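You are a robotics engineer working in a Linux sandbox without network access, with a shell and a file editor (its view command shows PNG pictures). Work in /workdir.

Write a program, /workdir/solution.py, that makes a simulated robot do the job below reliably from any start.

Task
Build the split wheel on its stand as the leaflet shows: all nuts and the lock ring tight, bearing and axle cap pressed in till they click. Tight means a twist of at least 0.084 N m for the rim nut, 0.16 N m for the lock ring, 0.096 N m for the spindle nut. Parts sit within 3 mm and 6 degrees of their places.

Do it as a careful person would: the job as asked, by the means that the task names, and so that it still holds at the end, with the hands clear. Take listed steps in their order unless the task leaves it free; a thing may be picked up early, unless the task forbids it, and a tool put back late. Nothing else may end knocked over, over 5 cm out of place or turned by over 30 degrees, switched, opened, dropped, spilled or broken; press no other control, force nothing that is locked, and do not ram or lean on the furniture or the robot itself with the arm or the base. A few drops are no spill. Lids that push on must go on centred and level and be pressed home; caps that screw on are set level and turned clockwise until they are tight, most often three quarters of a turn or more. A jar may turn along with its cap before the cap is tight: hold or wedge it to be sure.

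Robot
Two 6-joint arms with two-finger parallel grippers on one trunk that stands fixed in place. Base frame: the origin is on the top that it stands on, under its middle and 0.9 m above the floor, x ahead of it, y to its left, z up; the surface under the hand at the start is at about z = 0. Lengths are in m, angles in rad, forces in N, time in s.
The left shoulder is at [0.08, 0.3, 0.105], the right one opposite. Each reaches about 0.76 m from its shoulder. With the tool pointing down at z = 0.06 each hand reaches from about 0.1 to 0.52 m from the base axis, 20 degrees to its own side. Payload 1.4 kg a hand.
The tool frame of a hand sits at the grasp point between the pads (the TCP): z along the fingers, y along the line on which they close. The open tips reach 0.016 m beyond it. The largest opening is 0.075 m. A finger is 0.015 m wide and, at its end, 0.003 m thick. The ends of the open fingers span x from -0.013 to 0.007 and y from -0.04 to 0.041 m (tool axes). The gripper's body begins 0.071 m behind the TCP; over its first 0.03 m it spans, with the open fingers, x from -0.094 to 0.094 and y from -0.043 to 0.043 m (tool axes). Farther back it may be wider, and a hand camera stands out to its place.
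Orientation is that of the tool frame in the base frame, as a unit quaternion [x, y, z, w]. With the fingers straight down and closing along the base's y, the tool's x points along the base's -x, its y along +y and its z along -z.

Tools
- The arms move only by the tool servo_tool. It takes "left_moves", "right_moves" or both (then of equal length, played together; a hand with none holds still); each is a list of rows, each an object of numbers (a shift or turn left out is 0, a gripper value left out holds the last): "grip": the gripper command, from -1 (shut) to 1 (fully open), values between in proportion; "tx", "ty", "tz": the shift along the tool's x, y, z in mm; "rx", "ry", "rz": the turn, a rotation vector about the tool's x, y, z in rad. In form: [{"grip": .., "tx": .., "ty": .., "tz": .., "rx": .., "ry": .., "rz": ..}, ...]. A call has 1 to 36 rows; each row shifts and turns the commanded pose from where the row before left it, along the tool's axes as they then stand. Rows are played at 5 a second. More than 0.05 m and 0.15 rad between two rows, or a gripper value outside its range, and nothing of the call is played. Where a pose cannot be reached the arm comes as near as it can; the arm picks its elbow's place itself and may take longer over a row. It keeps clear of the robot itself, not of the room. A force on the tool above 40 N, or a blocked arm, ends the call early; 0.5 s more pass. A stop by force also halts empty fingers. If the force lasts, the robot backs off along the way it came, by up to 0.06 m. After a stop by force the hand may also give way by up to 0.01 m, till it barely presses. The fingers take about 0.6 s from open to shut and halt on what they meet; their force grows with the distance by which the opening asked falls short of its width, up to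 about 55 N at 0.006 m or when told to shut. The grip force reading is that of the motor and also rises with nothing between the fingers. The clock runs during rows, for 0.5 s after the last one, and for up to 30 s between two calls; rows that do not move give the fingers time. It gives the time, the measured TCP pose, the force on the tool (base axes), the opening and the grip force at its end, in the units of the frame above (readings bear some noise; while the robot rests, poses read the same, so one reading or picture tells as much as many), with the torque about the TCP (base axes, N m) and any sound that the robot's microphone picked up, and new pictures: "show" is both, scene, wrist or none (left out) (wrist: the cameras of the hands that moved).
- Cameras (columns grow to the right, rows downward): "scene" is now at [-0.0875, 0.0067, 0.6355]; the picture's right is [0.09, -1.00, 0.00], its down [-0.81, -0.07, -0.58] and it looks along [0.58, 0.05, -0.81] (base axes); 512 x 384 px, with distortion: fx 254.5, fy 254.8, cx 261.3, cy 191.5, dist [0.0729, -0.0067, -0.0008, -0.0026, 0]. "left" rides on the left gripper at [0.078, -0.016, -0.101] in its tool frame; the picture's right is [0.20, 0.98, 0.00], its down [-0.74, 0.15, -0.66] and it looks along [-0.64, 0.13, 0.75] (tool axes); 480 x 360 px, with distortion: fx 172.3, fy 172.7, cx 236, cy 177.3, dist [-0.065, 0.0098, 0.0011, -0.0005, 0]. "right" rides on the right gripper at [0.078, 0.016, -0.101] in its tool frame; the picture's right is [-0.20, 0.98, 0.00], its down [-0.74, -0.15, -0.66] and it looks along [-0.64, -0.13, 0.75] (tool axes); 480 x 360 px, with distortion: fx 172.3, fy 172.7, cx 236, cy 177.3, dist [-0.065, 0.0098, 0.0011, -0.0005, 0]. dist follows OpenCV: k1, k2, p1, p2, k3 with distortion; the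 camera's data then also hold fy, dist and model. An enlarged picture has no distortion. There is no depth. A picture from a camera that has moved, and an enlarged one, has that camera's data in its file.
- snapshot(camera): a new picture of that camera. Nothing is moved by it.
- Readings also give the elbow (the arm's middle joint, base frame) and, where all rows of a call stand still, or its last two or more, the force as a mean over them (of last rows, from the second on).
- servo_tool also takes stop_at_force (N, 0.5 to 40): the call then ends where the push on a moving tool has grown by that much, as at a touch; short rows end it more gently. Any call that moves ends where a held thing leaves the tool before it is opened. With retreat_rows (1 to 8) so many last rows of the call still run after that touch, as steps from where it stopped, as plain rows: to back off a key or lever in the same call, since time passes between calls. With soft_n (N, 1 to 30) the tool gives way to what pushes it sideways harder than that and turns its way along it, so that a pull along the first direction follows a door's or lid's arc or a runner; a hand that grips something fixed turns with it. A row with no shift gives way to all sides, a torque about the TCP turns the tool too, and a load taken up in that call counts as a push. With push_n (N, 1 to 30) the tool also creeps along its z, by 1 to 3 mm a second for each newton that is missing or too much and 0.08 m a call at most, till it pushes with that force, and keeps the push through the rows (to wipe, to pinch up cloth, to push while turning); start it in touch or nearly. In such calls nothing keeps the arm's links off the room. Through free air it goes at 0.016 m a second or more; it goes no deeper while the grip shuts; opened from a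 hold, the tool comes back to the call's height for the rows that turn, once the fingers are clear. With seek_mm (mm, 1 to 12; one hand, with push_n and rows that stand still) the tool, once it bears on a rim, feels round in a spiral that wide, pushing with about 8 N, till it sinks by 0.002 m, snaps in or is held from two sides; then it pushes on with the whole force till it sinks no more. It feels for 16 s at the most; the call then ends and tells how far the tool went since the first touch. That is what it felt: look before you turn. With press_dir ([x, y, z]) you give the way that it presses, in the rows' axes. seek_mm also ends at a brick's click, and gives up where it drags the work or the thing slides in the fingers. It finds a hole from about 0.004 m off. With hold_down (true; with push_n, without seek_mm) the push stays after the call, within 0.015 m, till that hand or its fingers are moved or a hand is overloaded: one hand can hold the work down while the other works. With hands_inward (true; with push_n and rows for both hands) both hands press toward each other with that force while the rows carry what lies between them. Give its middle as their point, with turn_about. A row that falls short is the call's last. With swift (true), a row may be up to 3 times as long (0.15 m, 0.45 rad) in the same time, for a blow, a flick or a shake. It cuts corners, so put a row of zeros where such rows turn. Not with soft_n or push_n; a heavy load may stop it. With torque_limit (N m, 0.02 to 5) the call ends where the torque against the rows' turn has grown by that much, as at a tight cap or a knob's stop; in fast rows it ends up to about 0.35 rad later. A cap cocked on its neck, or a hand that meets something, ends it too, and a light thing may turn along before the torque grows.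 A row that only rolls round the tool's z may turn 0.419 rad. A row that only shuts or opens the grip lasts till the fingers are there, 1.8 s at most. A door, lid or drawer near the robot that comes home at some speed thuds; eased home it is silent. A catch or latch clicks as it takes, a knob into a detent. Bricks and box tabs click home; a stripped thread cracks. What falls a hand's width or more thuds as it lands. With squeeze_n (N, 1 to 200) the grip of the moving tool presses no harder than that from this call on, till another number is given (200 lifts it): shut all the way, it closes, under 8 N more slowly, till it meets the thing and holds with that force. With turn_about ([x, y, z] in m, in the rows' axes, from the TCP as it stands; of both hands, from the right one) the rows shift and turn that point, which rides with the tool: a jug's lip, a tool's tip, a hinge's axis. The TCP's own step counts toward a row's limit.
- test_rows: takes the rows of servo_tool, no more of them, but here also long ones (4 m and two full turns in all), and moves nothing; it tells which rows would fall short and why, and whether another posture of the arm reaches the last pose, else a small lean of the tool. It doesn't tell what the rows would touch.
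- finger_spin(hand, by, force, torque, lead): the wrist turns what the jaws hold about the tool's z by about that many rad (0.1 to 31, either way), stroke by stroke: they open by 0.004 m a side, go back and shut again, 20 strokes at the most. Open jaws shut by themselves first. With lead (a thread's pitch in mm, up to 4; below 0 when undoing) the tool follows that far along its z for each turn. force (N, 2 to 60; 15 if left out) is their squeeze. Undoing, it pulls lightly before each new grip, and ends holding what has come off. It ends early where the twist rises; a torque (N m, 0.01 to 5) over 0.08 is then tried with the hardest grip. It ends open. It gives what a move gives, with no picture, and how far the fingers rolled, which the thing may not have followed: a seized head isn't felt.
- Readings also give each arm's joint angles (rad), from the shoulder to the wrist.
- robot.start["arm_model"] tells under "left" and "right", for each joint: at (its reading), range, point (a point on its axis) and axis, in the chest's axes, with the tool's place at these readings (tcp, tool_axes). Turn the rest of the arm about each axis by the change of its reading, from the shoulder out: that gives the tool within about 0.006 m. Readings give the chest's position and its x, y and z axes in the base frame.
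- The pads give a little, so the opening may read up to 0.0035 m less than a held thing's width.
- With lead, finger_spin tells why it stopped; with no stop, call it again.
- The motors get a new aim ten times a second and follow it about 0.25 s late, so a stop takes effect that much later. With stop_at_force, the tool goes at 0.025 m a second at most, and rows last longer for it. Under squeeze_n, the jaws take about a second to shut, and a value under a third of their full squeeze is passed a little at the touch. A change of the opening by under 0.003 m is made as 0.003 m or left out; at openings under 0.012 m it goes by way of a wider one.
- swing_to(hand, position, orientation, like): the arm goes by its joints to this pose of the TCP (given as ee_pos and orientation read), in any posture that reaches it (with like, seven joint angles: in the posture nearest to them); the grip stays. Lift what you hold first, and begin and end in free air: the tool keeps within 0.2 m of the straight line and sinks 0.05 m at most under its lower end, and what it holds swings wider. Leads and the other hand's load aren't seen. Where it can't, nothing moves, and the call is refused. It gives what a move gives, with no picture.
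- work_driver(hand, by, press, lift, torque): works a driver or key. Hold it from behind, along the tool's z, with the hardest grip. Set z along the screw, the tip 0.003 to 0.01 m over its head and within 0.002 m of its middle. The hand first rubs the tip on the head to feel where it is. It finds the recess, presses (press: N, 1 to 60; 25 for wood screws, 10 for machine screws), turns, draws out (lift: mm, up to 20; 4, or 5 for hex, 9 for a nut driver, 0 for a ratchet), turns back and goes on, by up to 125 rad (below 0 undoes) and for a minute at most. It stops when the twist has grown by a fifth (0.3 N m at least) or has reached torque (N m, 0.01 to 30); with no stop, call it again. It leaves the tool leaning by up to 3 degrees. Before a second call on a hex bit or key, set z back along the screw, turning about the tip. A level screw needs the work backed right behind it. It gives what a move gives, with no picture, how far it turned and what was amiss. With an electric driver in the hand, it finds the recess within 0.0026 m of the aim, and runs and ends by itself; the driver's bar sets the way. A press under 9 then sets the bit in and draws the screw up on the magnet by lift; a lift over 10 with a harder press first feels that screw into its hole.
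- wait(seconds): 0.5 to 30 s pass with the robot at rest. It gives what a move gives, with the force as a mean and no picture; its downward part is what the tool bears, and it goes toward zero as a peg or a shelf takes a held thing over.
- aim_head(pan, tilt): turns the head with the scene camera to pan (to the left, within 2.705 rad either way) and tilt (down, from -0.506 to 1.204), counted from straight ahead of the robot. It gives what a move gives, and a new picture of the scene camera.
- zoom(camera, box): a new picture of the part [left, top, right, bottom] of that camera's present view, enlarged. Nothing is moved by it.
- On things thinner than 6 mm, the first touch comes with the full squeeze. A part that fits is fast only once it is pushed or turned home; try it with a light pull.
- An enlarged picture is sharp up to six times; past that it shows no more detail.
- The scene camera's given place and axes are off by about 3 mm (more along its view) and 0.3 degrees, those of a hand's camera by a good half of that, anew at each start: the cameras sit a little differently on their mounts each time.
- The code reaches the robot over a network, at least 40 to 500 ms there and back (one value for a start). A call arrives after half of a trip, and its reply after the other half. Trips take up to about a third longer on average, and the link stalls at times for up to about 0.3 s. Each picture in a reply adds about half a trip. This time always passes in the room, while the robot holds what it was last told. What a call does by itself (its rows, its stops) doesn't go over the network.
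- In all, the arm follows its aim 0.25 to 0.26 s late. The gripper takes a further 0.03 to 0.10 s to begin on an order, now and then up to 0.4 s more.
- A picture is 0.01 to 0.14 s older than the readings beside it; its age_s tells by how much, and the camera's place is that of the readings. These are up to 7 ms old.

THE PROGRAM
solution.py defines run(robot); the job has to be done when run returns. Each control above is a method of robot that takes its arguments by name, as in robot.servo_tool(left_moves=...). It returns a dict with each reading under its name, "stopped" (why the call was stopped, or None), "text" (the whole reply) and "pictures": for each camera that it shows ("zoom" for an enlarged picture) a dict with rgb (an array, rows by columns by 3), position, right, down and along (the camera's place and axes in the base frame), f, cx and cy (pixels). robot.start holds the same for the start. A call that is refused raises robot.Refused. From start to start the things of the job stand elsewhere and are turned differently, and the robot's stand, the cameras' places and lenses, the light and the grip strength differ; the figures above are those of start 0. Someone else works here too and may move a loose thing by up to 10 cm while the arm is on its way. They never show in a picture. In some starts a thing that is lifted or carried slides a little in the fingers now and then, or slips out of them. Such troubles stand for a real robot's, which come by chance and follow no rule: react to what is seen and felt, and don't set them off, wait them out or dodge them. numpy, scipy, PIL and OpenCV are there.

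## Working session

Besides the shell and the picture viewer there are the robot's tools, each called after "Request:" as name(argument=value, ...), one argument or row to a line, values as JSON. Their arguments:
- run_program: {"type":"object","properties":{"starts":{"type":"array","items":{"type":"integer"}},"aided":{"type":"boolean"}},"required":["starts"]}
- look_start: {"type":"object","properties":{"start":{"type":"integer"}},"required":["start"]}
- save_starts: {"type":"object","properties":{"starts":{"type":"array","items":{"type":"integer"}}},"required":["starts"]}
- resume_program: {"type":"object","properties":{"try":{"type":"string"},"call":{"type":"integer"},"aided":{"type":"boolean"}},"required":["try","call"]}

Start 0 reads:
time: 0.0
left_ee_pos: [0.3061, 0.2969, 0.1226]
left_orientation: [0.001, 1.0, -0.003, -0.007]
left_wrist_force: [0.4, 0.6, 0.7]
left_torque: [0.03, 0.04, -0.01]
left_grip_width: 0.0749
left_gripper_force: 0.0
left_joint angles: [0.007, 0.082, 0.0, 1.752, 1.323, 1.566, 0.005]
left_elbow: [0.1011, 0.3001, 0.3681]
right_ee_pos: [0.3976, -0.2969, 0.1201]
right_orientation: [-0.001, 1.0, 0.003, -0.016]
right_wrist_force: [0.3, 0.1, 0.6]
right_torque: [-0.02, 0.01, -0.01]
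right_grip_width: 0.0749
right_gripper_force: 0.0
right_joint angles: [0.005, 0.461, 0.0, 1.281, 1.431, 1.566, 0.003]
right_elbow: [0.1969, -0.2988, 0.3419]
chest position: [0.0002, -0.0, 0.105]
chest axes: [[1.0, 0.0, 0.0], [0.0, 1.0, 0.0], [0.0, 0.0, 1.0]]
head pan, tilt: [0.091, 0.948]
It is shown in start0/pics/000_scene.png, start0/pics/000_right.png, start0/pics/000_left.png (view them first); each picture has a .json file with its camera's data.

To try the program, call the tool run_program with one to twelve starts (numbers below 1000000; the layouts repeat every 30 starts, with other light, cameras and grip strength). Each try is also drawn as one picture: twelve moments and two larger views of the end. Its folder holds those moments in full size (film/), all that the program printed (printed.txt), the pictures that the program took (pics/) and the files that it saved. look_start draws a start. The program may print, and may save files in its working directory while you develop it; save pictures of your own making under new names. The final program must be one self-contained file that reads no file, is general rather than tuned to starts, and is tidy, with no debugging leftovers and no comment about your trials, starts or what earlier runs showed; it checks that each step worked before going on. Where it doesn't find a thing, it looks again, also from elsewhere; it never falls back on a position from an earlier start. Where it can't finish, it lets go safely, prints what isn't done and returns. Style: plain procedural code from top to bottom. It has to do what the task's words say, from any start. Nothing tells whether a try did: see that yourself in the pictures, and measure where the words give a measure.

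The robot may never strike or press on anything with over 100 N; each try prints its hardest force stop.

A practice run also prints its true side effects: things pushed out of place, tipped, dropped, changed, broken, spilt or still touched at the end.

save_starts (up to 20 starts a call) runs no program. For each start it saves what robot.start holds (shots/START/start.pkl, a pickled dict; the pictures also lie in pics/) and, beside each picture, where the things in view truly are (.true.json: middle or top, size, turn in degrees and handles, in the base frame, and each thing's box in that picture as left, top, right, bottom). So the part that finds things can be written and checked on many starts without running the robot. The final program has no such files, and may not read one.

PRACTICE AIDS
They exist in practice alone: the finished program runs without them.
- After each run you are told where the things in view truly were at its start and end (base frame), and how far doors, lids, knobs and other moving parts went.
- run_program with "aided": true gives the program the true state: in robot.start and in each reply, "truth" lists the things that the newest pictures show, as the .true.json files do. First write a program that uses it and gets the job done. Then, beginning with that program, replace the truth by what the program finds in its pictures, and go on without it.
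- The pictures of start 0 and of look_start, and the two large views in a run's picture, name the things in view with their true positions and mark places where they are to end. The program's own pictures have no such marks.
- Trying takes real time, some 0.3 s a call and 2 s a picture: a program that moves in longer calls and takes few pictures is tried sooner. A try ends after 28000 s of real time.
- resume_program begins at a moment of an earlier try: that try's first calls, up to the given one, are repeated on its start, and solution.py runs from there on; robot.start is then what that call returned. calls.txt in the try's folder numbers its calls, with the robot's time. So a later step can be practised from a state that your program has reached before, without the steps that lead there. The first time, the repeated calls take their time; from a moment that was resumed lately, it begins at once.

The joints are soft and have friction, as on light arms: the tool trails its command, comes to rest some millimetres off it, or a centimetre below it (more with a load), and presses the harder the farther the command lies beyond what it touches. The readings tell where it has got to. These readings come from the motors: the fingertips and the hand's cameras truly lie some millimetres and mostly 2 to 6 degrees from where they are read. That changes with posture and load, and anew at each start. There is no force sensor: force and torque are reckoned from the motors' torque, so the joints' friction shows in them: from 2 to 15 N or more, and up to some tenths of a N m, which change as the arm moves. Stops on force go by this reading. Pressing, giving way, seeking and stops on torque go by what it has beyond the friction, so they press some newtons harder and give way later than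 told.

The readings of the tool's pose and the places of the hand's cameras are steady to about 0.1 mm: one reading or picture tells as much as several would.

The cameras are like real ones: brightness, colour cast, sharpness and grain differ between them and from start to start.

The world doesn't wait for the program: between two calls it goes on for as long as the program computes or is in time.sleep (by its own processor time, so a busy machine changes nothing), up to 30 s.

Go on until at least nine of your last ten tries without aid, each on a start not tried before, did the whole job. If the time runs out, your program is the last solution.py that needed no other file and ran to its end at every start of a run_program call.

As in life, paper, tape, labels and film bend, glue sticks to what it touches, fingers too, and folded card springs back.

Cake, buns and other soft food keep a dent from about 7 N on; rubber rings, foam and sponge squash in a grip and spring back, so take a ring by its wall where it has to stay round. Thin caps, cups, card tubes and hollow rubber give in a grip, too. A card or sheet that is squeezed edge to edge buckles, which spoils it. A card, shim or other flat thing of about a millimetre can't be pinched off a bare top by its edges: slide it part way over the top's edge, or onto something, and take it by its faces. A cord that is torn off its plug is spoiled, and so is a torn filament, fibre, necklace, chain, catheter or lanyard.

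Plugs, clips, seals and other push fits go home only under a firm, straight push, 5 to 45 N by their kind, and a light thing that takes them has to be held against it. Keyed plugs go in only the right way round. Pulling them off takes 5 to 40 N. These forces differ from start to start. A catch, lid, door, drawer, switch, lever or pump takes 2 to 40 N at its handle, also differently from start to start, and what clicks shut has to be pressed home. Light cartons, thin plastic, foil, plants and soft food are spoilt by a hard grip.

```bash
cd /workdir; ls -laR . | head -50; cat start0/pics/*.json; nproc; free -g; python3 -c "import cv2, scipy, numpy; print(cv2.__version__, scipy.__version__, numpy.__version__)"; python3 --version
```

```text
.:
total 16
drwxr-xr-x  4 agent agent 4096 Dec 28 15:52 .
drwxr-xr-x 22 root  root  4096 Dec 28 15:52 ..
drwxr-xr-x  2 agent agent 4096 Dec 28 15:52 pics
drwxr-xr-x  3 agent agent 4096 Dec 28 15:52 start0

./pics:
total 8
drwxr-xr-x 2 agent agent 4096 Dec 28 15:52 .
drwxr-xr-x 4 agent agent 4096 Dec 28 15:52 ..

./start0:
total 12
drwxr-xr-x 3 agent agent 4096 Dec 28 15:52 .
drwxr-xr-x 4 agent agent 4096 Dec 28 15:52 ..
drwxr-xr-x 2 agent agent 4096 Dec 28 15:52 pics

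./start0/pics:
total 840
drwxr-xr-x 2 agent agent   4096 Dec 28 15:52 .
drwxr-xr-x 3 agent agent   4096 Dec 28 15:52 ..
-rw-r--r-- 1 agent agent    276 Jan  1  1970 000_left.json
-rw-r--r-- 1 agent agent 239285 Jan  1  1970 000_left.png
-rw-r--r-- 1 agent agent    279 Jan  1  1970 000_right.json
-rw-r--r-- 1 agent agent 283941 Jan  1  1970 000_right.png
-rw-r--r-- 1 agent agent    279 Jan  1  1970 000_scene.json
-rw-r--r-- 1 agent agent 310013 Jan  1  1970 000_scene.png
{"position": [0.2301, 0.2822, 0.2245], "right": [-0.2006, 0.9797, -0.0019], "down": [0.7484, 0.1545, 0.6449], "along": [0.6321, 0.128, -0.7642], "f": 172.3, "cx": 236.0, "cy": 177.3, "fy": 172.7, "dist": [-0.065, 0.0098, 0.0011, -0.0005, 0], "model": "radial", "age_s": 0.038}{"position": [0.3222, -0.2821, 0.2234], "right": [0.2007, 0.9797, -0.0004], "down": [0.7591, -0.1552, 0.6321], "along": [0.6192, -0.1272, -0.7748], "f": 172.3, "cx": 236.0, "cy": 177.3, "fy": 172.7, "dist": [-0.065, 0.0098, 0.0011, -0.0005, 0], "model": "radial", "age_s": 0.044}{"position": [-0.0875, 0.0067, 0.6355], "right": [0.0911, -0.9958, 0.0], "down": [-0.8091, -0.0741, -0.5829], "along": [0.5805, 0.0531, -0.8125], "f": 254.5, "cx": 261.3, "cy": 191.5, "fy": 254.8, "dist": [0.0729, -0.0067, -0.0008, -0.0026, 0], "model": "radial", "age_s": 0.032}2
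               total        used        free      shared  buff/cache   available
Mem:               3           0           3           0           0           3
Swap:              0           0           0
4.12.0 1.16.1 2.3.5
Python 3.13.15
```

View /workdir/start0/pics/000_scene.png

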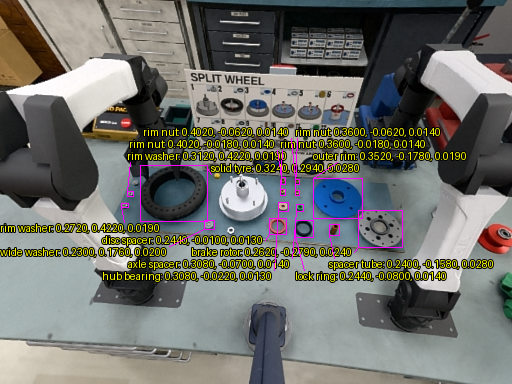

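View /workdir/start0/pics/000_right.png

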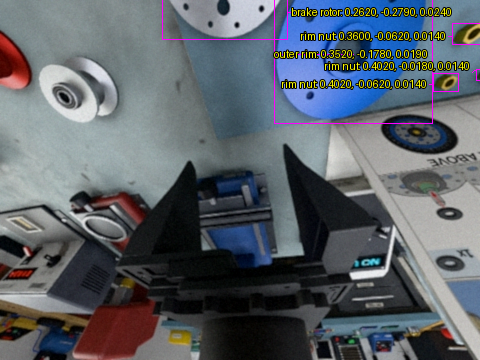

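View /workdir/start0/pics/000_left.png

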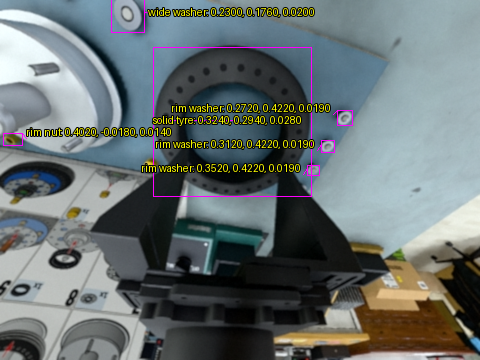

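Request:
save_starts(
  starts=[0,1,2,3,4,5,6,7,8,9,10,11,12,13,14,15,16,17,18,19],
)

```text
shots/0: start.pkl, pics/000_scene.true.json, pics/000_right.true.json, pics/000_left.true.json
shots/1: start.pkl, pics/000_scene.true.json, pics/000_right.true.json, pics/000_left.true.json
shots/2: start.pkl, pics/000_scene.true.json, pics/000_right.true.json, pics/000_left.true.json
shots/3: start.pkl, pics/000_scene.true.json, pics/000_right.true.json, pics/000_left.true.json
shots/4: start.pkl, pics/000_scene.true.json, pics/000_right.true.json, pics/000_left.true.json
shots/5: start.pkl, pics/000_scene.true.json, pics/000_right.true.json, pics/000_left.true.json
shots/6: start.pkl, pics/000_scene.true.json, pics/000_right.true.json, pics/000_left.true.json
shots/7: start.pkl, pics/000_scene.true.json, pics/000_right.true.json, pics/000_left.true.json
shots/8: start.pkl, pics/000_scene.true.json, pics/000_right.true.json, pics/000_left.true.json
shots/9: start.pkl, pics/000_scene.true.json, pics/000_right.true.json, pics/000_left.true.json
shots/10: start.pkl, pics/000_scene.true.json, pics/000_right.true.json, pics/000_left.true.json
shots/11: start.pkl, pics/000_scene.true.json, pics/000_right.true.json, pics/000_left.true.json
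shots/12: start.pkl, pics/000_scene.true.json, pics/000_right.true.json, pics/000_left.true.json
shots/13: start.pkl, pics/000_scene.true.json, pics/000_right.true.json, pics/000_left.true.json
shots/14: start.pkl, pics/000_scene.true.json, pics/000_right.true.json, pics/000_left.true.json
shots/15: start.pkl, pics/000_scene.true.json, pics/000_right.true.json, pics/000_left.true.json
shots/16: start.pkl, pics/000_scene.true.json, pics/000_right.true.json, pics/000_left.true.json
shots/17: start.pkl, pics/000_scene.true.json, pics/000_right.true.json, pics/000_left.true.json
shots/18: start.pkl, pics/000_scene.true.json, pics/000_right.true.json, pics/000_left.true.json
shots/19: start.pkl, pics/000_scene.true.json, pics/000_right.true.json, pics/000_left.true.json
```

```bash
cd /workdir; ls shots shots/0 shots/0/*; cat shots/0/pics/*scene.true.json
```

```text
shots/0/start.pkl

shots:
0
1
10
11
12
13
14
15
16
17
18
19
2
3
4
5
6
7
8
9

shots/0:
pics
start.pkl

shots/0/pics:
000_left.json
000_left.png
000_left.true.json
000_right.json
000_right.png
000_right.true.json
000_scene.json
000_scene.png
000_scene.true.json
{"time_s": 0.0, "things": [{"name": "solid tyre", "centre": [0.324, 0.294, 0.028], "size": [0.184, 0.184, 0.037], "yaw": -90.0, "tilt": 0, "foot_top_z": [0.009, 0.046], "box": [140, 165, 207, 221]}, {"name": "outer rim", "centre": [0.352, -0.178, 0.019], "size": [0.138, 0.138, 0.019], "yaw": -90.0, "tilt": 0, "foot_top_z": [0.009, 0.028], "box": [313, 178, 362, 218]}, {"name": "rim washer", "centre": [0.272, 0.422, 0.019], "size": [0.017, 0.017, 0.002], "yaw": -90.0, "tilt": 0, "foot_top_z": [0.018, 0.02], "box": [121, 203, 128, 207]}, {"name": "rim washer", "centre": [0.312, 0.422, 0.019], "size": [0.017, 0.017, 0.002], "yaw": -90.0, "tilt": 0, "foot_top_z":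 [0.018, 0.02], "box": [127, 191, 133, 196]}, {"name": "rim washer", "centre": [0.352, 0.422, 0.019], "size": [0.017, 0.017, 0.002], "yaw": -90.0, "tilt": 0, "foot_top_z": [0.018, 0.02]}, {"name": "disc spacer", "centre": [0.244, -0.01, 0.013], "size": [0.045, 0.045, 0.008], "yaw": -90.0, "tilt": 0, "foot_top_z": [0.009, 0.017], "box": [269, 218, 286, 234]}, {"name": "brake rotor", "centre": [0.262, -0.279, 0.024], "size": [0.11, 0.11, 0.009], "yaw": -90.0, "tilt": 0, "foot_top_z": [0.019, 0.028], "box": [358, 210, 402, 247]}, {"name": "spacer tube", "centre": [0.24, -0.158, 0.028], "size": [0.016, 0.016, 0.038], "yaw": -90.0, "tilt": 0, "foot_top_z": [0.009, 0.047], "box": [329, 224, 339, 235]}, {"name": "axle spacer", "centre": [0.308, -0.07, 0.014], "size": [0.018, 0.018, 0.01], "yaw": -90.0, "tilt": 0, "foot_top_z": [0.009, 0.019], "box": [296, 204, 303, 211]}, {"name": "wide washer", "centre": [0.23, 0.176, 0.02], "size": [0.025, 0.025, 0.003], "yaw": -90.0, "tilt": 0, "foot_top_z": [0.018, 0.021], "box": [204, 220, 214, 229]}, {"name": "rim nut", "centre": [0.36, -0.018, 0.014], "size": [0.013, 0.015, 0.01], "yaw": -90.0, "tilt": 0, "foot_top_z": [0.009, 0.019], "box": [280, 189, 285, 195]}, {"name": "rim nut", "centre": [0.36, -0.062, 0.014], "size": [0.013, 0.015, 0.01], "yaw": -90.0, "tilt": 0, "foot_top_z": [0.009, 0.019], "box": [295, 190, 299, 195]}, {"name": "rim nut", "centre": [0.402, -0.018, 0.014], "size": [0.013, 0.015, 0.01], "yaw": -90.0, "tilt": 0, "foot_top_z": [0.009, 0.019], "box": [281, 177, 285, 184]}, {"name": "rim nut", "centre": [0.402, -0.062, 0.014], "size": [0.013, 0.015, 0.01], "yaw": -90.0, "tilt": 0, "foot_top_z": [0.009, 0.019], "box": [295, 179, 299, 184]}, {"name": "lock ring", "centre": [0.244, -0.08, 0.014], "size": [0.048, 0.048,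 0.009], "yaw": -90.0, "tilt": 0, "foot_top_z": [0.009, 0.018], "box": [295, 220, 313, 237]}, {"name": "hub bearing", "centre": [0.308, -0.022, 0.013], "size": [0.026, 0.026, 0.008], "yaw": -90.0, "tilt": 0, "foot_top_z": [0.009, 0.017], "box": [278, 202, 288, 211]}]}
```

```bash
cd /workdir; python3 -c "
import pickle,json
d=pickle.load(open('shots/0/start.pkl','rb'))
for k,v in d.items():
    if k=='pictures':
        for c,p in v.items(): print(c,{a:(b if a!='rgb' else b.shape) for a,b in p.items()})
    else: print(k,repr(v))
"
for s in 0 1 2 3 4; do echo start $s; python3 - <<E
import json
seen={}
for c in ['scene','left','right']:
    for t in json.load(open('shots/$s/pics/000_%s.true.json'%c))['things']:
        seen[(t['name'],tuple(t['centre']))]=t
for k,t in sorted(seen.items()): print({a:b for a,b in t.items() if a!='box'})
E
done
cat > solution.py <<'E'
import numpy as np
from PIL import Image
def run(robot):
    print(robot.start['text'])
    r=robot.aim_head(pan=0.05,tilt=0.65)
    print(r['text'])
    for i,b in enumerate([[170,130,380,290],[180,130,280,205],[270,130,370,205],[180,190,280,265],[270,190,370,265]]):
        r=robot.zoom(camera='scene',box=b)
        print(r['text'])
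        print({k:v for k,v in r['pictures']['zoom'].items() if k!='rgb'}, r['pictures']['zoom']['rgb'].shape)
E
```

```text
stopped None
text 'time: 0.0\nleft_ee_pos: [0.3061, 0.2969, 0.1226]\nleft_orientation: [0.001, 1.0, -0.003, -0.007]\nleft_wrist_force: [0.4, 0.6, 0.7]\nleft_torque: [0.03, 0.04, -0.01]\nleft_grip_width: 0.0749\nleft_gripper_force: 0.0\nleft_joint angles: [0.007, 0.082, 0.0, 1.752, 1.323, 1.566, 0.005]\nleft_elbow: [0.1011, 0.3001, 0.3681]\nright_ee_pos: [0.3976, -0.2969, 0.1201]\nright_orientation: [-0.001, 1.0, 0.003, -0.016]\nright_wrist_force: [0.3, 0.1, 0.6]\nright_torque: [-0.02, 0.01, -0.01]\nright_grip_width: 0.0749\nright_gripper_force: 0.0\nright_joint angles: [0.005, 0.461, 0.0, 1.281, 1.431, 1.566, 0.003]\nright_elbow: [0.1969, -0.2988, 0.3419]\nchest position: [0.0002, -0.0, 0.105]\nchest axes: [[1.0, 0.0, 0.0], [0.0, 1.0, 0.0], [0.0, 0.0, 1.0]]\nhead pan, tilt: [0.091, 0.948]'
time 0.0
left_ee_pos [0.3061, 0.2969, 0.1226]
left_orientation [0.001, 1.0, -0.003, -0.007]
left_wrist_force [0.4, 0.6, 0.7]
left_torque [0.03, 0.04, -0.01]
left_grip_width 0.0749
left_gripper_force 0.0
left_joint angles [0.007, 0.082, 0.0, 1.752, 1.323, 1.566, 0.005]
left_elbow [0.1011, 0.3001, 0.3681]
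right_ee_pos [0.3976, -0.2969, 0.1201]
right_orientation [-0.001, 1.0, 0.003, -0.016]
right_wrist_force [0.3, 0.1, 0.6]
right_torque [-0.02, 0.01, -0.01]
right_grip_width 0.0749
right_gripper_force 0.0
right_joint angles [0.005, 0.461, 0.0, 1.281, 1.431, 1.566, 0.003]
right_elbow [0.1969, -0.2988, 0.3419]
chest position [0.0002, -0.0, 0.105]
chest axes [[1.0, 0.0, 0.0], [0.0, 1.0, 0.0], [0.0, 0.0, 1.0]]
head pan, tilt [0.091, 0.948]
scene {'position': array([-0.0875,  0.0067,  0.6355]), 'right': array([ 0.0911, -0.9958,  0.    ]), 'down': array([-0.8091, -0.0741, -0.5829]), 'along': array([ 0.5805,  0.0531, -0.8125]), 'f': 254.5, 'cx': 261.3, 'cy': 191.5, 'fy': 254.8, 'dist': array([ 0.0729, -0.0067, -0.0008, -0.0026,  0.    ]), 'model': 'radial', 'age_s': 0.032, 'rgb': (384, 512, 3)}
right {'position': array([ 0.3222, -0.2821,  0.2234]), 'right': array([ 2.007e-01,  9.797e-01, -4.000e-04]), 'down': array([ 0.7591, -0.1552,  0.6321]), 'along': array([ 0.6192, -0.1272, -0.7748]), 'f': 172.3, 'cx': 236.0, 'cy': 177.3, 'fy': 172.7, 'dist': array([-0.065 ,  0.0098,  0.0011, -0.0005,  0.    ]), 'model': 'radial', 'age_s': 0.044, 'rgb': (360, 480, 3)}
left {'position': array([0.2301, 0.2822, 0.2245]), 'right': array([-0.2006,  0.9797, -0.0019]), 'down': array([0.7484, 0.1545, 0.6449]), 'along': array([ 0.6321,  0.128 , -0.7642]), 'f': 172.3, 'cx': 236.0, 'cy': 177.3, 'fy': 172.7, 'dist': array([-0.065 ,  0.0098,  0.0011, -0.0005,  0.    ]), 'model': 'radial', 'age_s': 0.038, 'rgb': (360, 480, 3)}
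arm_model {'left': {'at': [0.00785, 0.08133, 0.00017, 1.75283, 1.32209, 1.56573, 0.00541], 'range': [[-2.58309, 3.01942], [-1.53589, 2.05949], [0.0, 0.0], [0.03491, 3.05433], [-1.53589, 1.53589], [0.03491, 3.10669], [-2.05949, 2.05949]], 'point': [[0.06, 0.3, -0.0409], [0.08, 0.2998, 0.0], [0.08, 0.2998, 0.0], [0.1015, 0.2997, 0.2632], [0.3536, 0.2977, 0.2573], [0.392, 0.2974, 0.1827], [0.352, 0.2975, 0.148]], 'axis': [[0.0, 0.0, -1.0], [0.0078, 1.0, 0.0], [0.0, 0.0, 0.0], [0.0078, 1.0, 0.0], [0.0078, 1.0, 0.0], [0.9999, -0.0078, -0.0148], [0.0148, 0.0049, 0.9999]], 'slides': [False, False, False, False, False, False, False], 'tcp': [0.3061, 0.297, 0.0177], 'tool_axes': [[-0.9999, 0.0024, 0.0148], [0.0023, 1.0, -0.005], [-0.0148, -0.0049, -0.9999]]}, 'right': {'at': [0.00593, 0.46042, 0.0, 1.2816, 1.431, 1.56504, 0.00401], 'range': [[-2.58309, 3.01942], [-1.53589, 2.05949], [0.0, 0.0], [0.03491, 3.05433], [-1.53589, 1.53589], [0.03491, 3.10669], [-2.05949, 2.05949]], 'point': [[0.06, -0.3, -0.0409], [0.08, -0.2999, 0.0], [0.08, -0.2999, 0.0], [0.1973, -0.2991, 0.2365], [0.449, -0.2976, 0.2539], [0.4861, -0.2974, 0.1787], [0.4455, -0.2975, 0.1446]], 'axis': [[0.0, 0.0, 1.0], [-0.006, 1.0, 0.0], [0.0, 0.0, 0.0], [-0.006, 1.0, 0.0], [-0.006, 1.0, 0.0], [-0.9995, -0.006, 0.0315], [-0.0315, 0.0056, -0.9995]], 'slides': [False, False, False, False, False, False, False], 'tcp': [0.3974, -0.2968, 0.0151], 'tool_axes': [[-0.9995, -0.002, 0.0315], [-0.0018, 1.0, 0.0057], [-0.0315, 0.0056, -0.9995]]}}
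start 0
{'name': 'axle spacer', 'centre': [0.308, -0.07, 0.014], 'size': [0.018, 0.018, 0.01], 'yaw': -90.0, 'tilt': 0, 'foot_top_z': [0.009, 0.019]}
{'name': 'brake rotor', 'centre': [0.262, -0.279, 0.024], 'size': [0.11, 0.11, 0.009], 'yaw': -90.0, 'tilt': 0, 'foot_top_z': [0.019, 0.028]}
{'name': 'disc spacer', 'centre': [0.244, -0.01, 0.013], 'size': [0.045, 0.045, 0.008], 'yaw': -90.0, 'tilt': 0, 'foot_top_z': [0.009, 0.017]}
{'name': 'hub bearing', 'centre': [0.308, -0.022, 0.013], 'size': [0.026, 0.026, 0.008], 'yaw': -90.0, 'tilt': 0, 'foot_top_z': [0.009, 0.017]}
{'name': 'lock ring', 'centre': [0.244, -0.08, 0.014], 'size': [0.048, 0.048, 0.009], 'yaw': -90.0, 'tilt': 0, 'foot_top_z': [0.009, 0.018]}
{'name': 'outer rim', 'centre': [0.352, -0.178, 0.019], 'size': [0.138, 0.138, 0.019], 'yaw': -90.0, 'tilt': 0, 'foot_top_z': [0.009, 0.028]}
{'name': 'rim nut', 'centre': [0.36, -0.062, 0.014], 'size': [0.013, 0.015, 0.01], 'yaw': -90.0, 'tilt': 0, 'foot_top_z': [0.009, 0.019]}
{'name': 'rim nut', 'centre': [0.36, -0.018, 0.014], 'size': [0.013, 0.015, 0.01], 'yaw': -90.0, 'tilt': 0, 'foot_top_z': [0.009, 0.019]}
{'name': 'rim nut', 'centre': [0.402, -0.062, 0.014], 'size': [0.013, 0.015, 0.01], 'yaw': -90.0, 'tilt': 0, 'foot_top_z': [0.009, 0.019]}
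{'name': 'rim nut', 'centre': [0.402, -0.018, 0.014], 'size': [0.013, 0.015, 0.01], 'yaw': -90.0, 'tilt': 0, 'foot_top_z': [0.009, 0.019]}
{'name': 'rim washer', 'centre': [0.272, 0.422, 0.019], 'size': [0.017, 0.017, 0.002], 'yaw': -90.0, 'tilt': 0, 'foot_top_z': [0.018, 0.02]}
{'name': 'rim washer', 'centre': [0.312, 0.422, 0.019], 'size': [0.017, 0.017, 0.002], 'yaw': -90.0, 'tilt': 0, 'foot_top_z': [0.018, 0.02]}
{'name': 'rim washer', 'centre': [0.352, 0.422, 0.019], 'size': [0.017, 0.017, 0.002], 'yaw': -90.0, 'tilt': 0, 'foot_top_z': [0.018, 0.02]}
{'name': 'solid tyre', 'centre': [0.324, 0.294, 0.028], 'size': [0.184, 0.184, 0.037], 'yaw': -90.0, 'tilt': 0, 'foot_top_z': [0.009, 0.046]}
{'name': 'spacer tube', 'centre': [0.24, -0.158, 0.028], 'size': [0.016, 0.016, 0.038], 'yaw': -90.0, 'tilt': 0, 'foot_top_z': [0.009, 0.047]}
{'name': 'wide washer', 'centre': [0.23, 0.176, 0.02], 'size': [0.025, 0.025, 0.003], 'yaw': -90.0, 'tilt': 0, 'foot_top_z': [0.018, 0.021]}
start 1
{'name': 'axle spacer', 'centre': [0.308, -0.07, 0.014], 'size': [0.018, 0.018, 0.01], 'yaw': -90.0, 'tilt': 0, 'foot_top_z': [0.009, 0.019]}
{'name': 'brake rotor', 'centre': [0.262, -0.279, 0.024], 'size': [0.11, 0.11, 0.009], 'yaw': -90.0, 'tilt': 0, 'foot_top_z': [0.019, 0.028]}
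{'name': 'disc spacer', 'centre': [0.244, -0.01, 0.013], 'size': [0.045, 0.045, 0.008], 'yaw': -90.0, 'tilt': 0, 'foot_top_z': [0.009, 0.017]}
{'name': 'hub bearing', 'centre': [0.308, -0.022, 0.013], 'size': [0.026, 0.026, 0.008], 'yaw': -90.0, 'tilt': 0, 'foot_top_z': [0.009, 0.017]}
{'name': 'lock ring', 'centre': [0.244, -0.08, 0.014], 'size': [0.048, 0.048, 0.009], 'yaw': -90.0, 'tilt': 0, 'foot_top_z': [0.009, 0.018]}
{'name': 'outer rim', 'centre': [0.352, -0.178, 0.019], 'size': [0.138, 0.138, 0.019], 'yaw': -90.0, 'tilt': 0, 'foot_top_z': [0.009, 0.028]}
{'name': 'rim nut', 'centre': [0.36, -0.062, 0.014], 'size': [0.013, 0.015, 0.01], 'yaw': -90.0, 'tilt': 0, 'foot_top_z': [0.009, 0.019]}
{'name': 'rim nut', 'centre': [0.36, -0.018, 0.014], 'size': [0.013, 0.015, 0.01], 'yaw': -90.0, 'tilt': 0, 'foot_top_z': [0.009, 0.019]}
{'name': 'rim nut', 'centre': [0.402, -0.062, 0.014], 'size': [0.013, 0.015, 0.01], 'yaw': -90.0, 'tilt': 0, 'foot_top_z': [0.009, 0.019]}
{'name': 'rim nut', 'centre': [0.402, -0.018, 0.014], 'size': [0.013, 0.015, 0.01], 'yaw': -90.0, 'tilt': 0, 'foot_top_z': [0.009, 0.019]}
{'name': 'rim washer', 'centre': [0.272, 0.422, 0.019], 'size': [0.017, 0.017, 0.002], 'yaw': -90.0, 'tilt': 0, 'foot_top_z': [0.018, 0.02]}
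{'name': 'rim washer', 'centre': [0.312, 0.422, 0.019], 'size': [0.017, 0.017, 0.002], 'yaw': -90.0, 'tilt': 0, 'foot_top_z': [0.018, 0.02]}
{'name': 'rim washer', 'centre': [0.352, 0.422, 0.019], 'size': [0.017, 0.017, 0.002], 'yaw': -90.0, 'tilt': 0, 'foot_top_z': [0.018, 0.02]}
{'name': 'solid tyre', 'centre': [0.324, 0.294, 0.028], 'size': [0.184, 0.184, 0.037], 'yaw': -90.0, 'tilt': 0, 'foot_top_z': [0.009, 0.046]}
{'name': 'spacer tube', 'centre': [0.24, -0.158, 0.028], 'size': [0.016, 0.016, 0.038], 'yaw': -90.0, 'tilt': 0, 'foot_top_z': [0.009, 0.047]}
{'name': 'wide washer', 'centre': [0.23, 0.176, 0.02], 'size': [0.025, 0.025, 0.003], 'yaw': -90.0, 'tilt': 0, 'foot_top_z': [0.018, 0.021]}
start 2
{'name': 'axle spacer', 'centre': [0.308, -0.07, 0.014], 'size': [0.018, 0.018, 0.01], 'yaw': -90.0, 'tilt': 0, 'foot_top_z': [0.009, 0.019]}
{'name': 'brake rotor', 'centre': [0.262, -0.279, 0.024], 'size': [0.11, 0.11, 0.009], 'yaw': -90.0, 'tilt': 0, 'foot_top_z': [0.019, 0.028]}
{'name': 'disc spacer', 'centre': [0.244, -0.01, 0.013], 'size': [0.045, 0.045, 0.008], 'yaw': -90.0, 'tilt': 0, 'foot_top_z': [0.009, 0.017]}
{'name': 'hub bearing', 'centre': [0.308, -0.022, 0.013], 'size': [0.026, 0.026, 0.008], 'yaw': -90.0, 'tilt': 0, 'foot_top_z': [0.009, 0.017]}
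{'name': 'lock ring', 'centre': [0.244, -0.08, 0.014], 'size': [0.048, 0.048, 0.009], 'yaw': -90.0, 'tilt': 0, 'foot_top_z': [0.009, 0.018]}
{'name': 'outer rim', 'centre': [0.352, -0.178, 0.019], 'size': [0.138, 0.138, 0.019], 'yaw': -90.0, 'tilt': 0, 'foot_top_z': [0.009, 0.028]}
{'name': 'rim nut', 'centre': [0.36, -0.062, 0.014], 'size': [0.013, 0.015, 0.01], 'yaw': -90.0, 'tilt': 0, 'foot_top_z': [0.009, 0.019]}
{'name': 'rim nut', 'centre': [0.402, -0.062, 0.014], 'size': [0.013, 0.015, 0.01], 'yaw': -90.0, 'tilt': 0, 'foot_top_z': [0.009, 0.019]}
{'name': 'rim nut', 'centre': [0.402, -0.018, 0.014], 'size': [0.013, 0.015, 0.01], 'yaw': -90.0, 'tilt': 0, 'foot_top_z': [0.009, 0.019]}
{'name': 'rim washer', 'centre': [0.272, 0.422, 0.019], 'size': [0.017, 0.017, 0.002], 'yaw': -90.0, 'tilt': 0, 'foot_top_z': [0.018, 0.02]}
{'name': 'rim washer', 'centre': [0.312, 0.422, 0.019], 'size': [0.017, 0.017, 0.002], 'yaw': -90.0, 'tilt': 0, 'foot_top_z': [0.018, 0.02]}
{'name': 'rim washer', 'centre': [0.352, 0.422, 0.019], 'size': [0.017, 0.017, 0.002], 'yaw': -90.0, 'tilt': 0, 'foot_top_z': [0.018, 0.02]}
{'name': 'rim washer', 'centre': [0.392, 0.422, 0.019], 'size': [0.017, 0.017, 0.002], 'yaw': -90.0, 'tilt': 0, 'foot_top_z': [0.018, 0.02]}
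{'name': 'solid tyre', 'centre': [0.324, 0.294, 0.028], 'size': [0.184, 0.184, 0.037], 'yaw': -90.0, 'tilt': 0, 'foot_top_z': [0.009, 0.046]}
{'name': 'spacer tube', 'centre': [0.24, -0.158, 0.028], 'size': [0.016, 0.016, 0.038], 'yaw': -90.0, 'tilt': 0, 'foot_top_z': [0.009, 0.047]}
{'name': 'wide washer', 'centre': [0.23, 0.176, 0.02], 'size': [0.025, 0.025, 0.003], 'yaw': -90.0, 'tilt': 0, 'foot_top_z': [0.018, 0.021]}
start 3
{'name': 'axle spacer', 'centre': [0.308, -0.07, 0.014], 'size': [0.018, 0.018, 0.01], 'yaw': -90.0, 'tilt': 0, 'foot_top_z': [0.009, 0.019]}
{'name': 'brake rotor', 'centre': [0.262, -0.279, 0.024], 'size': [0.11, 0.11, 0.009], 'yaw': -90.0, 'tilt': 0, 'foot_top_z': [0.019, 0.028]}
{'name': 'disc spacer', 'centre': [0.244, -0.01, 0.013], 'size': [0.045, 0.045, 0.008], 'yaw': -90.0, 'tilt': 0, 'foot_top_z': [0.009, 0.017]}
{'name': 'hub bearing', 'centre': [0.308, -0.022, 0.013], 'size': [0.026, 0.026, 0.008], 'yaw': -90.0, 'tilt': 0, 'foot_top_z': [0.009, 0.017]}
{'name': 'lock ring', 'centre': [0.244, -0.08, 0.014], 'size': [0.048, 0.048, 0.009], 'yaw': -90.0, 'tilt': 0, 'foot_top_z': [0.009, 0.018]}
{'name': 'outer rim', 'centre': [0.352, -0.178, 0.019], 'size': [0.138, 0.138, 0.019], 'yaw': -90.0, 'tilt': 0, 'foot_top_z': [0.009, 0.028]}
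{'name': 'rim nut', 'centre': [0.36, -0.062, 0.014], 'size': [0.013, 0.015, 0.01], 'yaw': -90.0, 'tilt': 0, 'foot_top_z': [0.009, 0.019]}
{'name': 'rim nut', 'centre': [0.402, -0.062, 0.014], 'size': [0.013, 0.015, 0.01], 'yaw': -90.0, 'tilt': 0, 'foot_top_z': [0.009, 0.019]}
{'name': 'rim nut', 'centre': [0.402, -0.018, 0.014], 'size': [0.013, 0.015, 0.01], 'yaw': -90.0, 'tilt': 0, 'foot_top_z': [0.009, 0.019]}
{'name': 'rim washer', 'centre': [0.272, 0.422, 0.019], 'size': [0.017, 0.017, 0.002], 'yaw': -90.0, 'tilt': 0, 'foot_top_z': [0.018, 0.02]}
{'name': 'rim washer', 'centre': [0.312, 0.422, 0.019], 'size': [0.017, 0.017, 0.002], 'yaw': -90.0, 'tilt': 0, 'foot_top_z': [0.018, 0.02]}
{'name': 'rim washer', 'centre': [0.352, 0.422, 0.019], 'size': [0.017, 0.017, 0.002], 'yaw': -90.0, 'tilt': 0, 'foot_top_z': [0.018, 0.02]}
{'name': 'solid tyre', 'centre': [0.324, 0.294, 0.028], 'size': [0.184, 0.184, 0.037], 'yaw': -90.0, 'tilt': 0, 'foot_top_z': [0.009, 0.046]}
{'name': 'spacer tube', 'centre': [0.24, -0.158, 0.028], 'size': [0.016, 0.016, 0.038], 'yaw': -90.0, 'tilt': 0, 'foot_top_z': [0.009, 0.047]}
{'name': 'spindle nut', 'centre': [0.219, 0.114, 0.014], 'size': [0.017, 0.02, 0.009], 'yaw': -90.0, 'tilt': 0, 'foot_top_z': [0.009, 0.018]}
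{'name': 'wide washer', 'centre': [0.23, 0.176, 0.02], 'size': [0.025, 0.025, 0.003], 'yaw': -90.0, 'tilt': 0, 'foot_top_z': [0.018, 0.021]}
start 4
{'name': 'axle spacer', 'centre': [0.308, -0.07, 0.014], 'size': [0.018, 0.018, 0.01], 'yaw': -90.0, 'tilt': 0, 'foot_top_z': [0.009, 0.019]}
{'name': 'brake rotor', 'centre': [0.262, -0.279, 0.024], 'size': [0.11, 0.11, 0.009], 'yaw': -90.0, 'tilt': 0, 'foot_top_z': [0.019, 0.028]}
{'name': 'disc spacer', 'centre': [0.244, -0.01, 0.013], 'size': [0.045, 0.045, 0.008], 'yaw': -90.0, 'tilt': 0, 'foot_top_z': [0.009, 0.017]}
{'name': 'hub bearing', 'centre': [0.308, -0.022, 0.013], 'size': [0.026, 0.026, 0.008], 'yaw': -90.0, 'tilt': 0, 'foot_top_z': [0.009, 0.017]}
{'name': 'lock ring', 'centre': [0.244, -0.08, 0.014], 'size': [0.048, 0.048, 0.009], 'yaw': -90.0, 'tilt': 0, 'foot_top_z': [0.009, 0.018]}
{'name': 'outer rim', 'centre': [0.352, -0.178, 0.019], 'size': [0.138, 0.138, 0.019], 'yaw': -90.0, 'tilt': 0, 'foot_top_z': [0.009, 0.028]}
{'name': 'rim nut', 'centre': [0.36, -0.062, 0.014], 'size': [0.013, 0.015, 0.01], 'yaw': -90.0, 'tilt': 0, 'foot_top_z': [0.009, 0.019]}
{'name': 'rim nut', 'centre': [0.402, -0.062, 0.014], 'size': [0.013, 0.015, 0.01], 'yaw': -90.0, 'tilt': 0, 'foot_top_z': [0.009, 0.019]}
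{'name': 'rim nut', 'centre': [0.402, -0.018, 0.014], 'size': [0.013, 0.015, 0.01], 'yaw': -90.0, 'tilt': 0, 'foot_top_z': [0.009, 0.019]}
{'name': 'rim washer', 'centre': [0.272, 0.422, 0.019], 'size': [0.017, 0.017, 0.002], 'yaw': -90.0, 'tilt': 0, 'foot_top_z': [0.018, 0.02]}
{'name': 'rim washer', 'centre': [0.312, 0.422, 0.019], 'size': [0.017, 0.017, 0.002], 'yaw': -90.0, 'tilt': 0, 'foot_top_z': [0.018, 0.02]}
{'name': 'rim washer', 'centre': [0.352, 0.422, 0.019], 'size': [0.017, 0.017, 0.002], 'yaw': -90.0, 'tilt': 0, 'foot_top_z': [0.018, 0.02]}
{'name': 'rim washer', 'centre': [0.392, 0.422, 0.019], 'size': [0.017, 0.017, 0.002], 'yaw': -90.0, 'tilt': 0, 'foot_top_z': [0.018, 0.02]}
{'name': 'solid tyre', 'centre': [0.324, 0.294, 0.028], 'size': [0.184, 0.184, 0.037], 'yaw': -90.0, 'tilt': 0, 'foot_top_z': [0.009, 0.046]}
{'name': 'spacer tube', 'centre': [0.24, -0.158, 0.028], 'size': [0.016, 0.016, 0.038], 'yaw': -90.0, 'tilt': 0, 'foot_top_z': [0.009, 0.047]}
{'name': 'wide washer', 'centre': [0.23, 0.176, 0.02], 'size': [0.025, 0.025, 0.003], 'yaw': -90.0, 'tilt': 0, 'foot_top_z': [0.018, 0.021]}
```

Request:
run_program(
  starts=[0],
  aided=true,
)

```text
start 0: the program ran to its end; ended at 2 s after 6 calls; force stops 0; side effects: none; picture: runs/002_start0/film.png
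truly, at the start (base frame, m): solid tyre middle [0.324, 0.294, 0.028], turned -90.0 degrees; outer rim middle [0.352, -0.178, 0.019], turned -90.0 degrees; rim washer middle [0.272, 0.422, 0.019], turned -90.0 degrees; rim washer middle [0.312, 0.422, 0.019], turned -90.0 degrees; rim washer middle [0.352, 0.422, 0.019], turned -90.0 degrees; disc spacer middle [0.244, -0.01, 0.013], turned -90.0 degrees; brake rotor middle [0.262, -0.279, 0.024], turned -90.0 degrees; spacer tube middle [0.24, -0.158, 0.028], turned -90.0 degrees; axle spacer middle [0.308, -0.07, 0.014], turned -90.0 degrees; wide washer middle [0.23, 0.176, 0.02], turned -90.0 degrees; rim nut middle [0.36, -0.018, 0.014], turned -90.0 degrees; rim nut middle [0.36, -0.062, 0.014], turned -90.0 degrees; rim nut middle [0.402, -0.018, 0.014], turned -90.0 degrees; rim nut middle [0.402, -0.062, 0.014], turned -90.0 degrees; lock ring middle [0.244, -0.08, 0.014], turned -90.0 degrees; hub bearing middle [0.308, -0.022, 0.013], turned -90.0 degrees
truly, at the end (base frame, m): solid tyre middle [0.324, 0.294, 0.028], turned -90.0 degrees; outer rim middle [0.352, -0.178, 0.019], turned -90.0 degrees; rim washer middle [0.272, 0.422, 0.019], turned -90.0 degrees; rim washer middle [0.312, 0.422, 0.019], turned -90.0 degrees; rim washer middle [0.352, 0.422, 0.019], turned -90.0 degrees; disc spacer middle [0.244, -0.01, 0.013], turned -90.0 degrees; brake rotor middle [0.262, -0.279, 0.024], turned -90.0 degrees; spacer tube middle [0.24, -0.158, 0.028], turned -90.0 degrees; axle spacer middle [0.308, -0.07, 0.014], turned -90.0 degrees; wide washer middle [0.23, 0.176, 0.02], turned -90.0 degrees; rim nut middle [0.36, -0.018, 0.014], turned -90.0 degrees; rim nut middle [0.36, -0.062, 0.014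], turned -90.0 degrees; rim nut middle [0.402, -0.018, 0.014], turned -90.0 degrees; rim nut middle [0.402, -0.062, 0.014], turned -90.0 degrees; lock ring middle [0.244, -0.08, 0.014], turned -90.0 degrees; hub bearing middle [0.308, -0.022, 0.013], turned -90.0 degrees
ripper_force: 0.0
right_joint angles: [0.005, 0.461, 0.0, 1.281, 1.431, 1.566, 0.003]
right_elbow: [0.1969, -0.2988, 0.3419]
chest position: [0.0002, -0.0, 0.105]
chest axes: [[1.0, 0.0, 0.0], [0.0, 1.0, 0.0], [0.0, 0.0, 1.0]]
head pan, tilt: [0.091, 0.948]
time: 1.3
left_ee_pos: [0.3061, 0.2969, 0.1226]
left_orientation: [0.001, 1.0, -0.003, -0.007]
left_wrist_force: [0.1, 0.3, -0.1]
left_torque: [0.02, 0.05, 0.05]
left_grip_width: 0.0749
left_gripper_force: 0.1
left_joint angles: [0.007, 0.082, 0.0, 1.752, 1.323, 1.566, 0.005]
left_elbow: [0.1011, 0.3001, 0.3681]
right_ee_pos: [0.3976, -0.2969, 0.1201]
right_orientation: [-0.001, 1.0, 0.003, -0.016]
right_wrist_force: [-0.2, 0.2, 1.0]
right_torque: [0.0, 0.0, 0.04]
right_grip_width: 0.0749
right_gripper_force: 0.0
right_joint angles: [0.005, 0.461, 0.0, 1.281, 1.431, 1.566, 0.003]
right_elbow: [0.1969, -0.2988, 0.3419]
chest position: [0.0002, -0.0, 0.105]
chest axes: [[1.0, 0.0, 0.0], [0.0, 1.0, 0.0], [0.0, 0.0, 1.0]]
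head pan, tilt: [0.051, 0.649]
2.42 times; it has an f, cx and cy of its own
{'position': array([-0.0733,  0.0044,  0.6595]), 'right': array([ 0.0501, -0.9987,  0.    ]), 'down': array([-0.6039, -0.0303, -0.7965]), 'along': array([ 0.7955,  0.0399, -0.6046]), 'f': 616.3, 'cx': 223.0, 'cy': 147.9, 'age_s': 0.04} (384, 512, 3)
5.15 times; it has an f, cx and cy of its own
{'position': array([-0.0733,  0.0044,  0.6595]), 'right': array([ 0.0501, -0.9987,  0.    ]), 'down': array([-0.6039, -0.0303, -0.7965]), 'along': array([ 0.7955,  0.0399, -0.6046]), 'f': 1310.5, 'cx': 414.9, 'cy': 314.6, 'age_s': 0.047} (384, 512, 3)
5.15 times; it has an f, cx and cy of its own
{'position': array([-0.0733,  0.0044,  0.6595]), 'right': array([ 0.0501, -0.9987,  0.    ]), 'down': array([-0.6039, -0.0303, -0.7965]), 'along': array([ 0.7955,  0.0399, -0.6046]), 'f': 1310.5, 'cx': -43.8, 'cy': 314.6, 'age_s': 0.02} (384, 512, 3)
5.15 times; it has an f, cx and cy of its own
{'position': array([-0.0733,  0.0044,  0.6595]), 'right': array([ 0.0501, -0.9987,  0.    ]), 'down': array([-0.6039, -0.0303, -0.7965]), 'along': array([ 0.7955,  0.0399, -0.6046]), 'f': 1311.8, 'cx': 415.3, 'cy': 7.5, 'age_s': 0.027} (384, 512, 3)
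5.15 times; it has an f, cx and cy of its own
{'position': array([-0.0733,  0.0044,  0.6595]), 'right': array([ 0.0501, -0.9987,  0.    ]), 'down': array([-0.6039, -0.0303, -0.7965]), 'along': array([ 0.7955,  0.0399, -0.6046]), 'f': 1311.8, 'cx': -44.1, 'cy': 7.5, 'age_s': 0.034} (384, 512, 3)
```

```bash
cd /workdir; ls -R runs; cat runs/002_start0/calls.txt
```

```text
runs:
002_start0

runs/002_start0:
calls.txt
film
film.png
pics
printed.txt
solution.py

runs/002_start0/film:
00_0s.png
01_0s.png
02_0s.png
03_1s.png
04_1s.png
05_1s.png
06_1s.png
07_1s.png
08_1s.png
09_2s.png
10_2s.png
11_2s.png

runs/002_start0/pics:
000_left.json
000_left.png
000_right.json
000_right.png
000_scene.json
000_scene.png
001_scene.json
001_scene.png
002_zoom.json
002_zoom.png
003_zoom.json
003_zoom.png
004_zoom.json
004_zoom.png
005_zoom.json
005_zoom.png
006_zoom.json
006_zoom.png
1 1.3 s aim_head
2 1.4 s zoom
3 1.6 s zoom
4 1.7 s zoom
5 1.9 s zoom
6 2.0 s zoom
```

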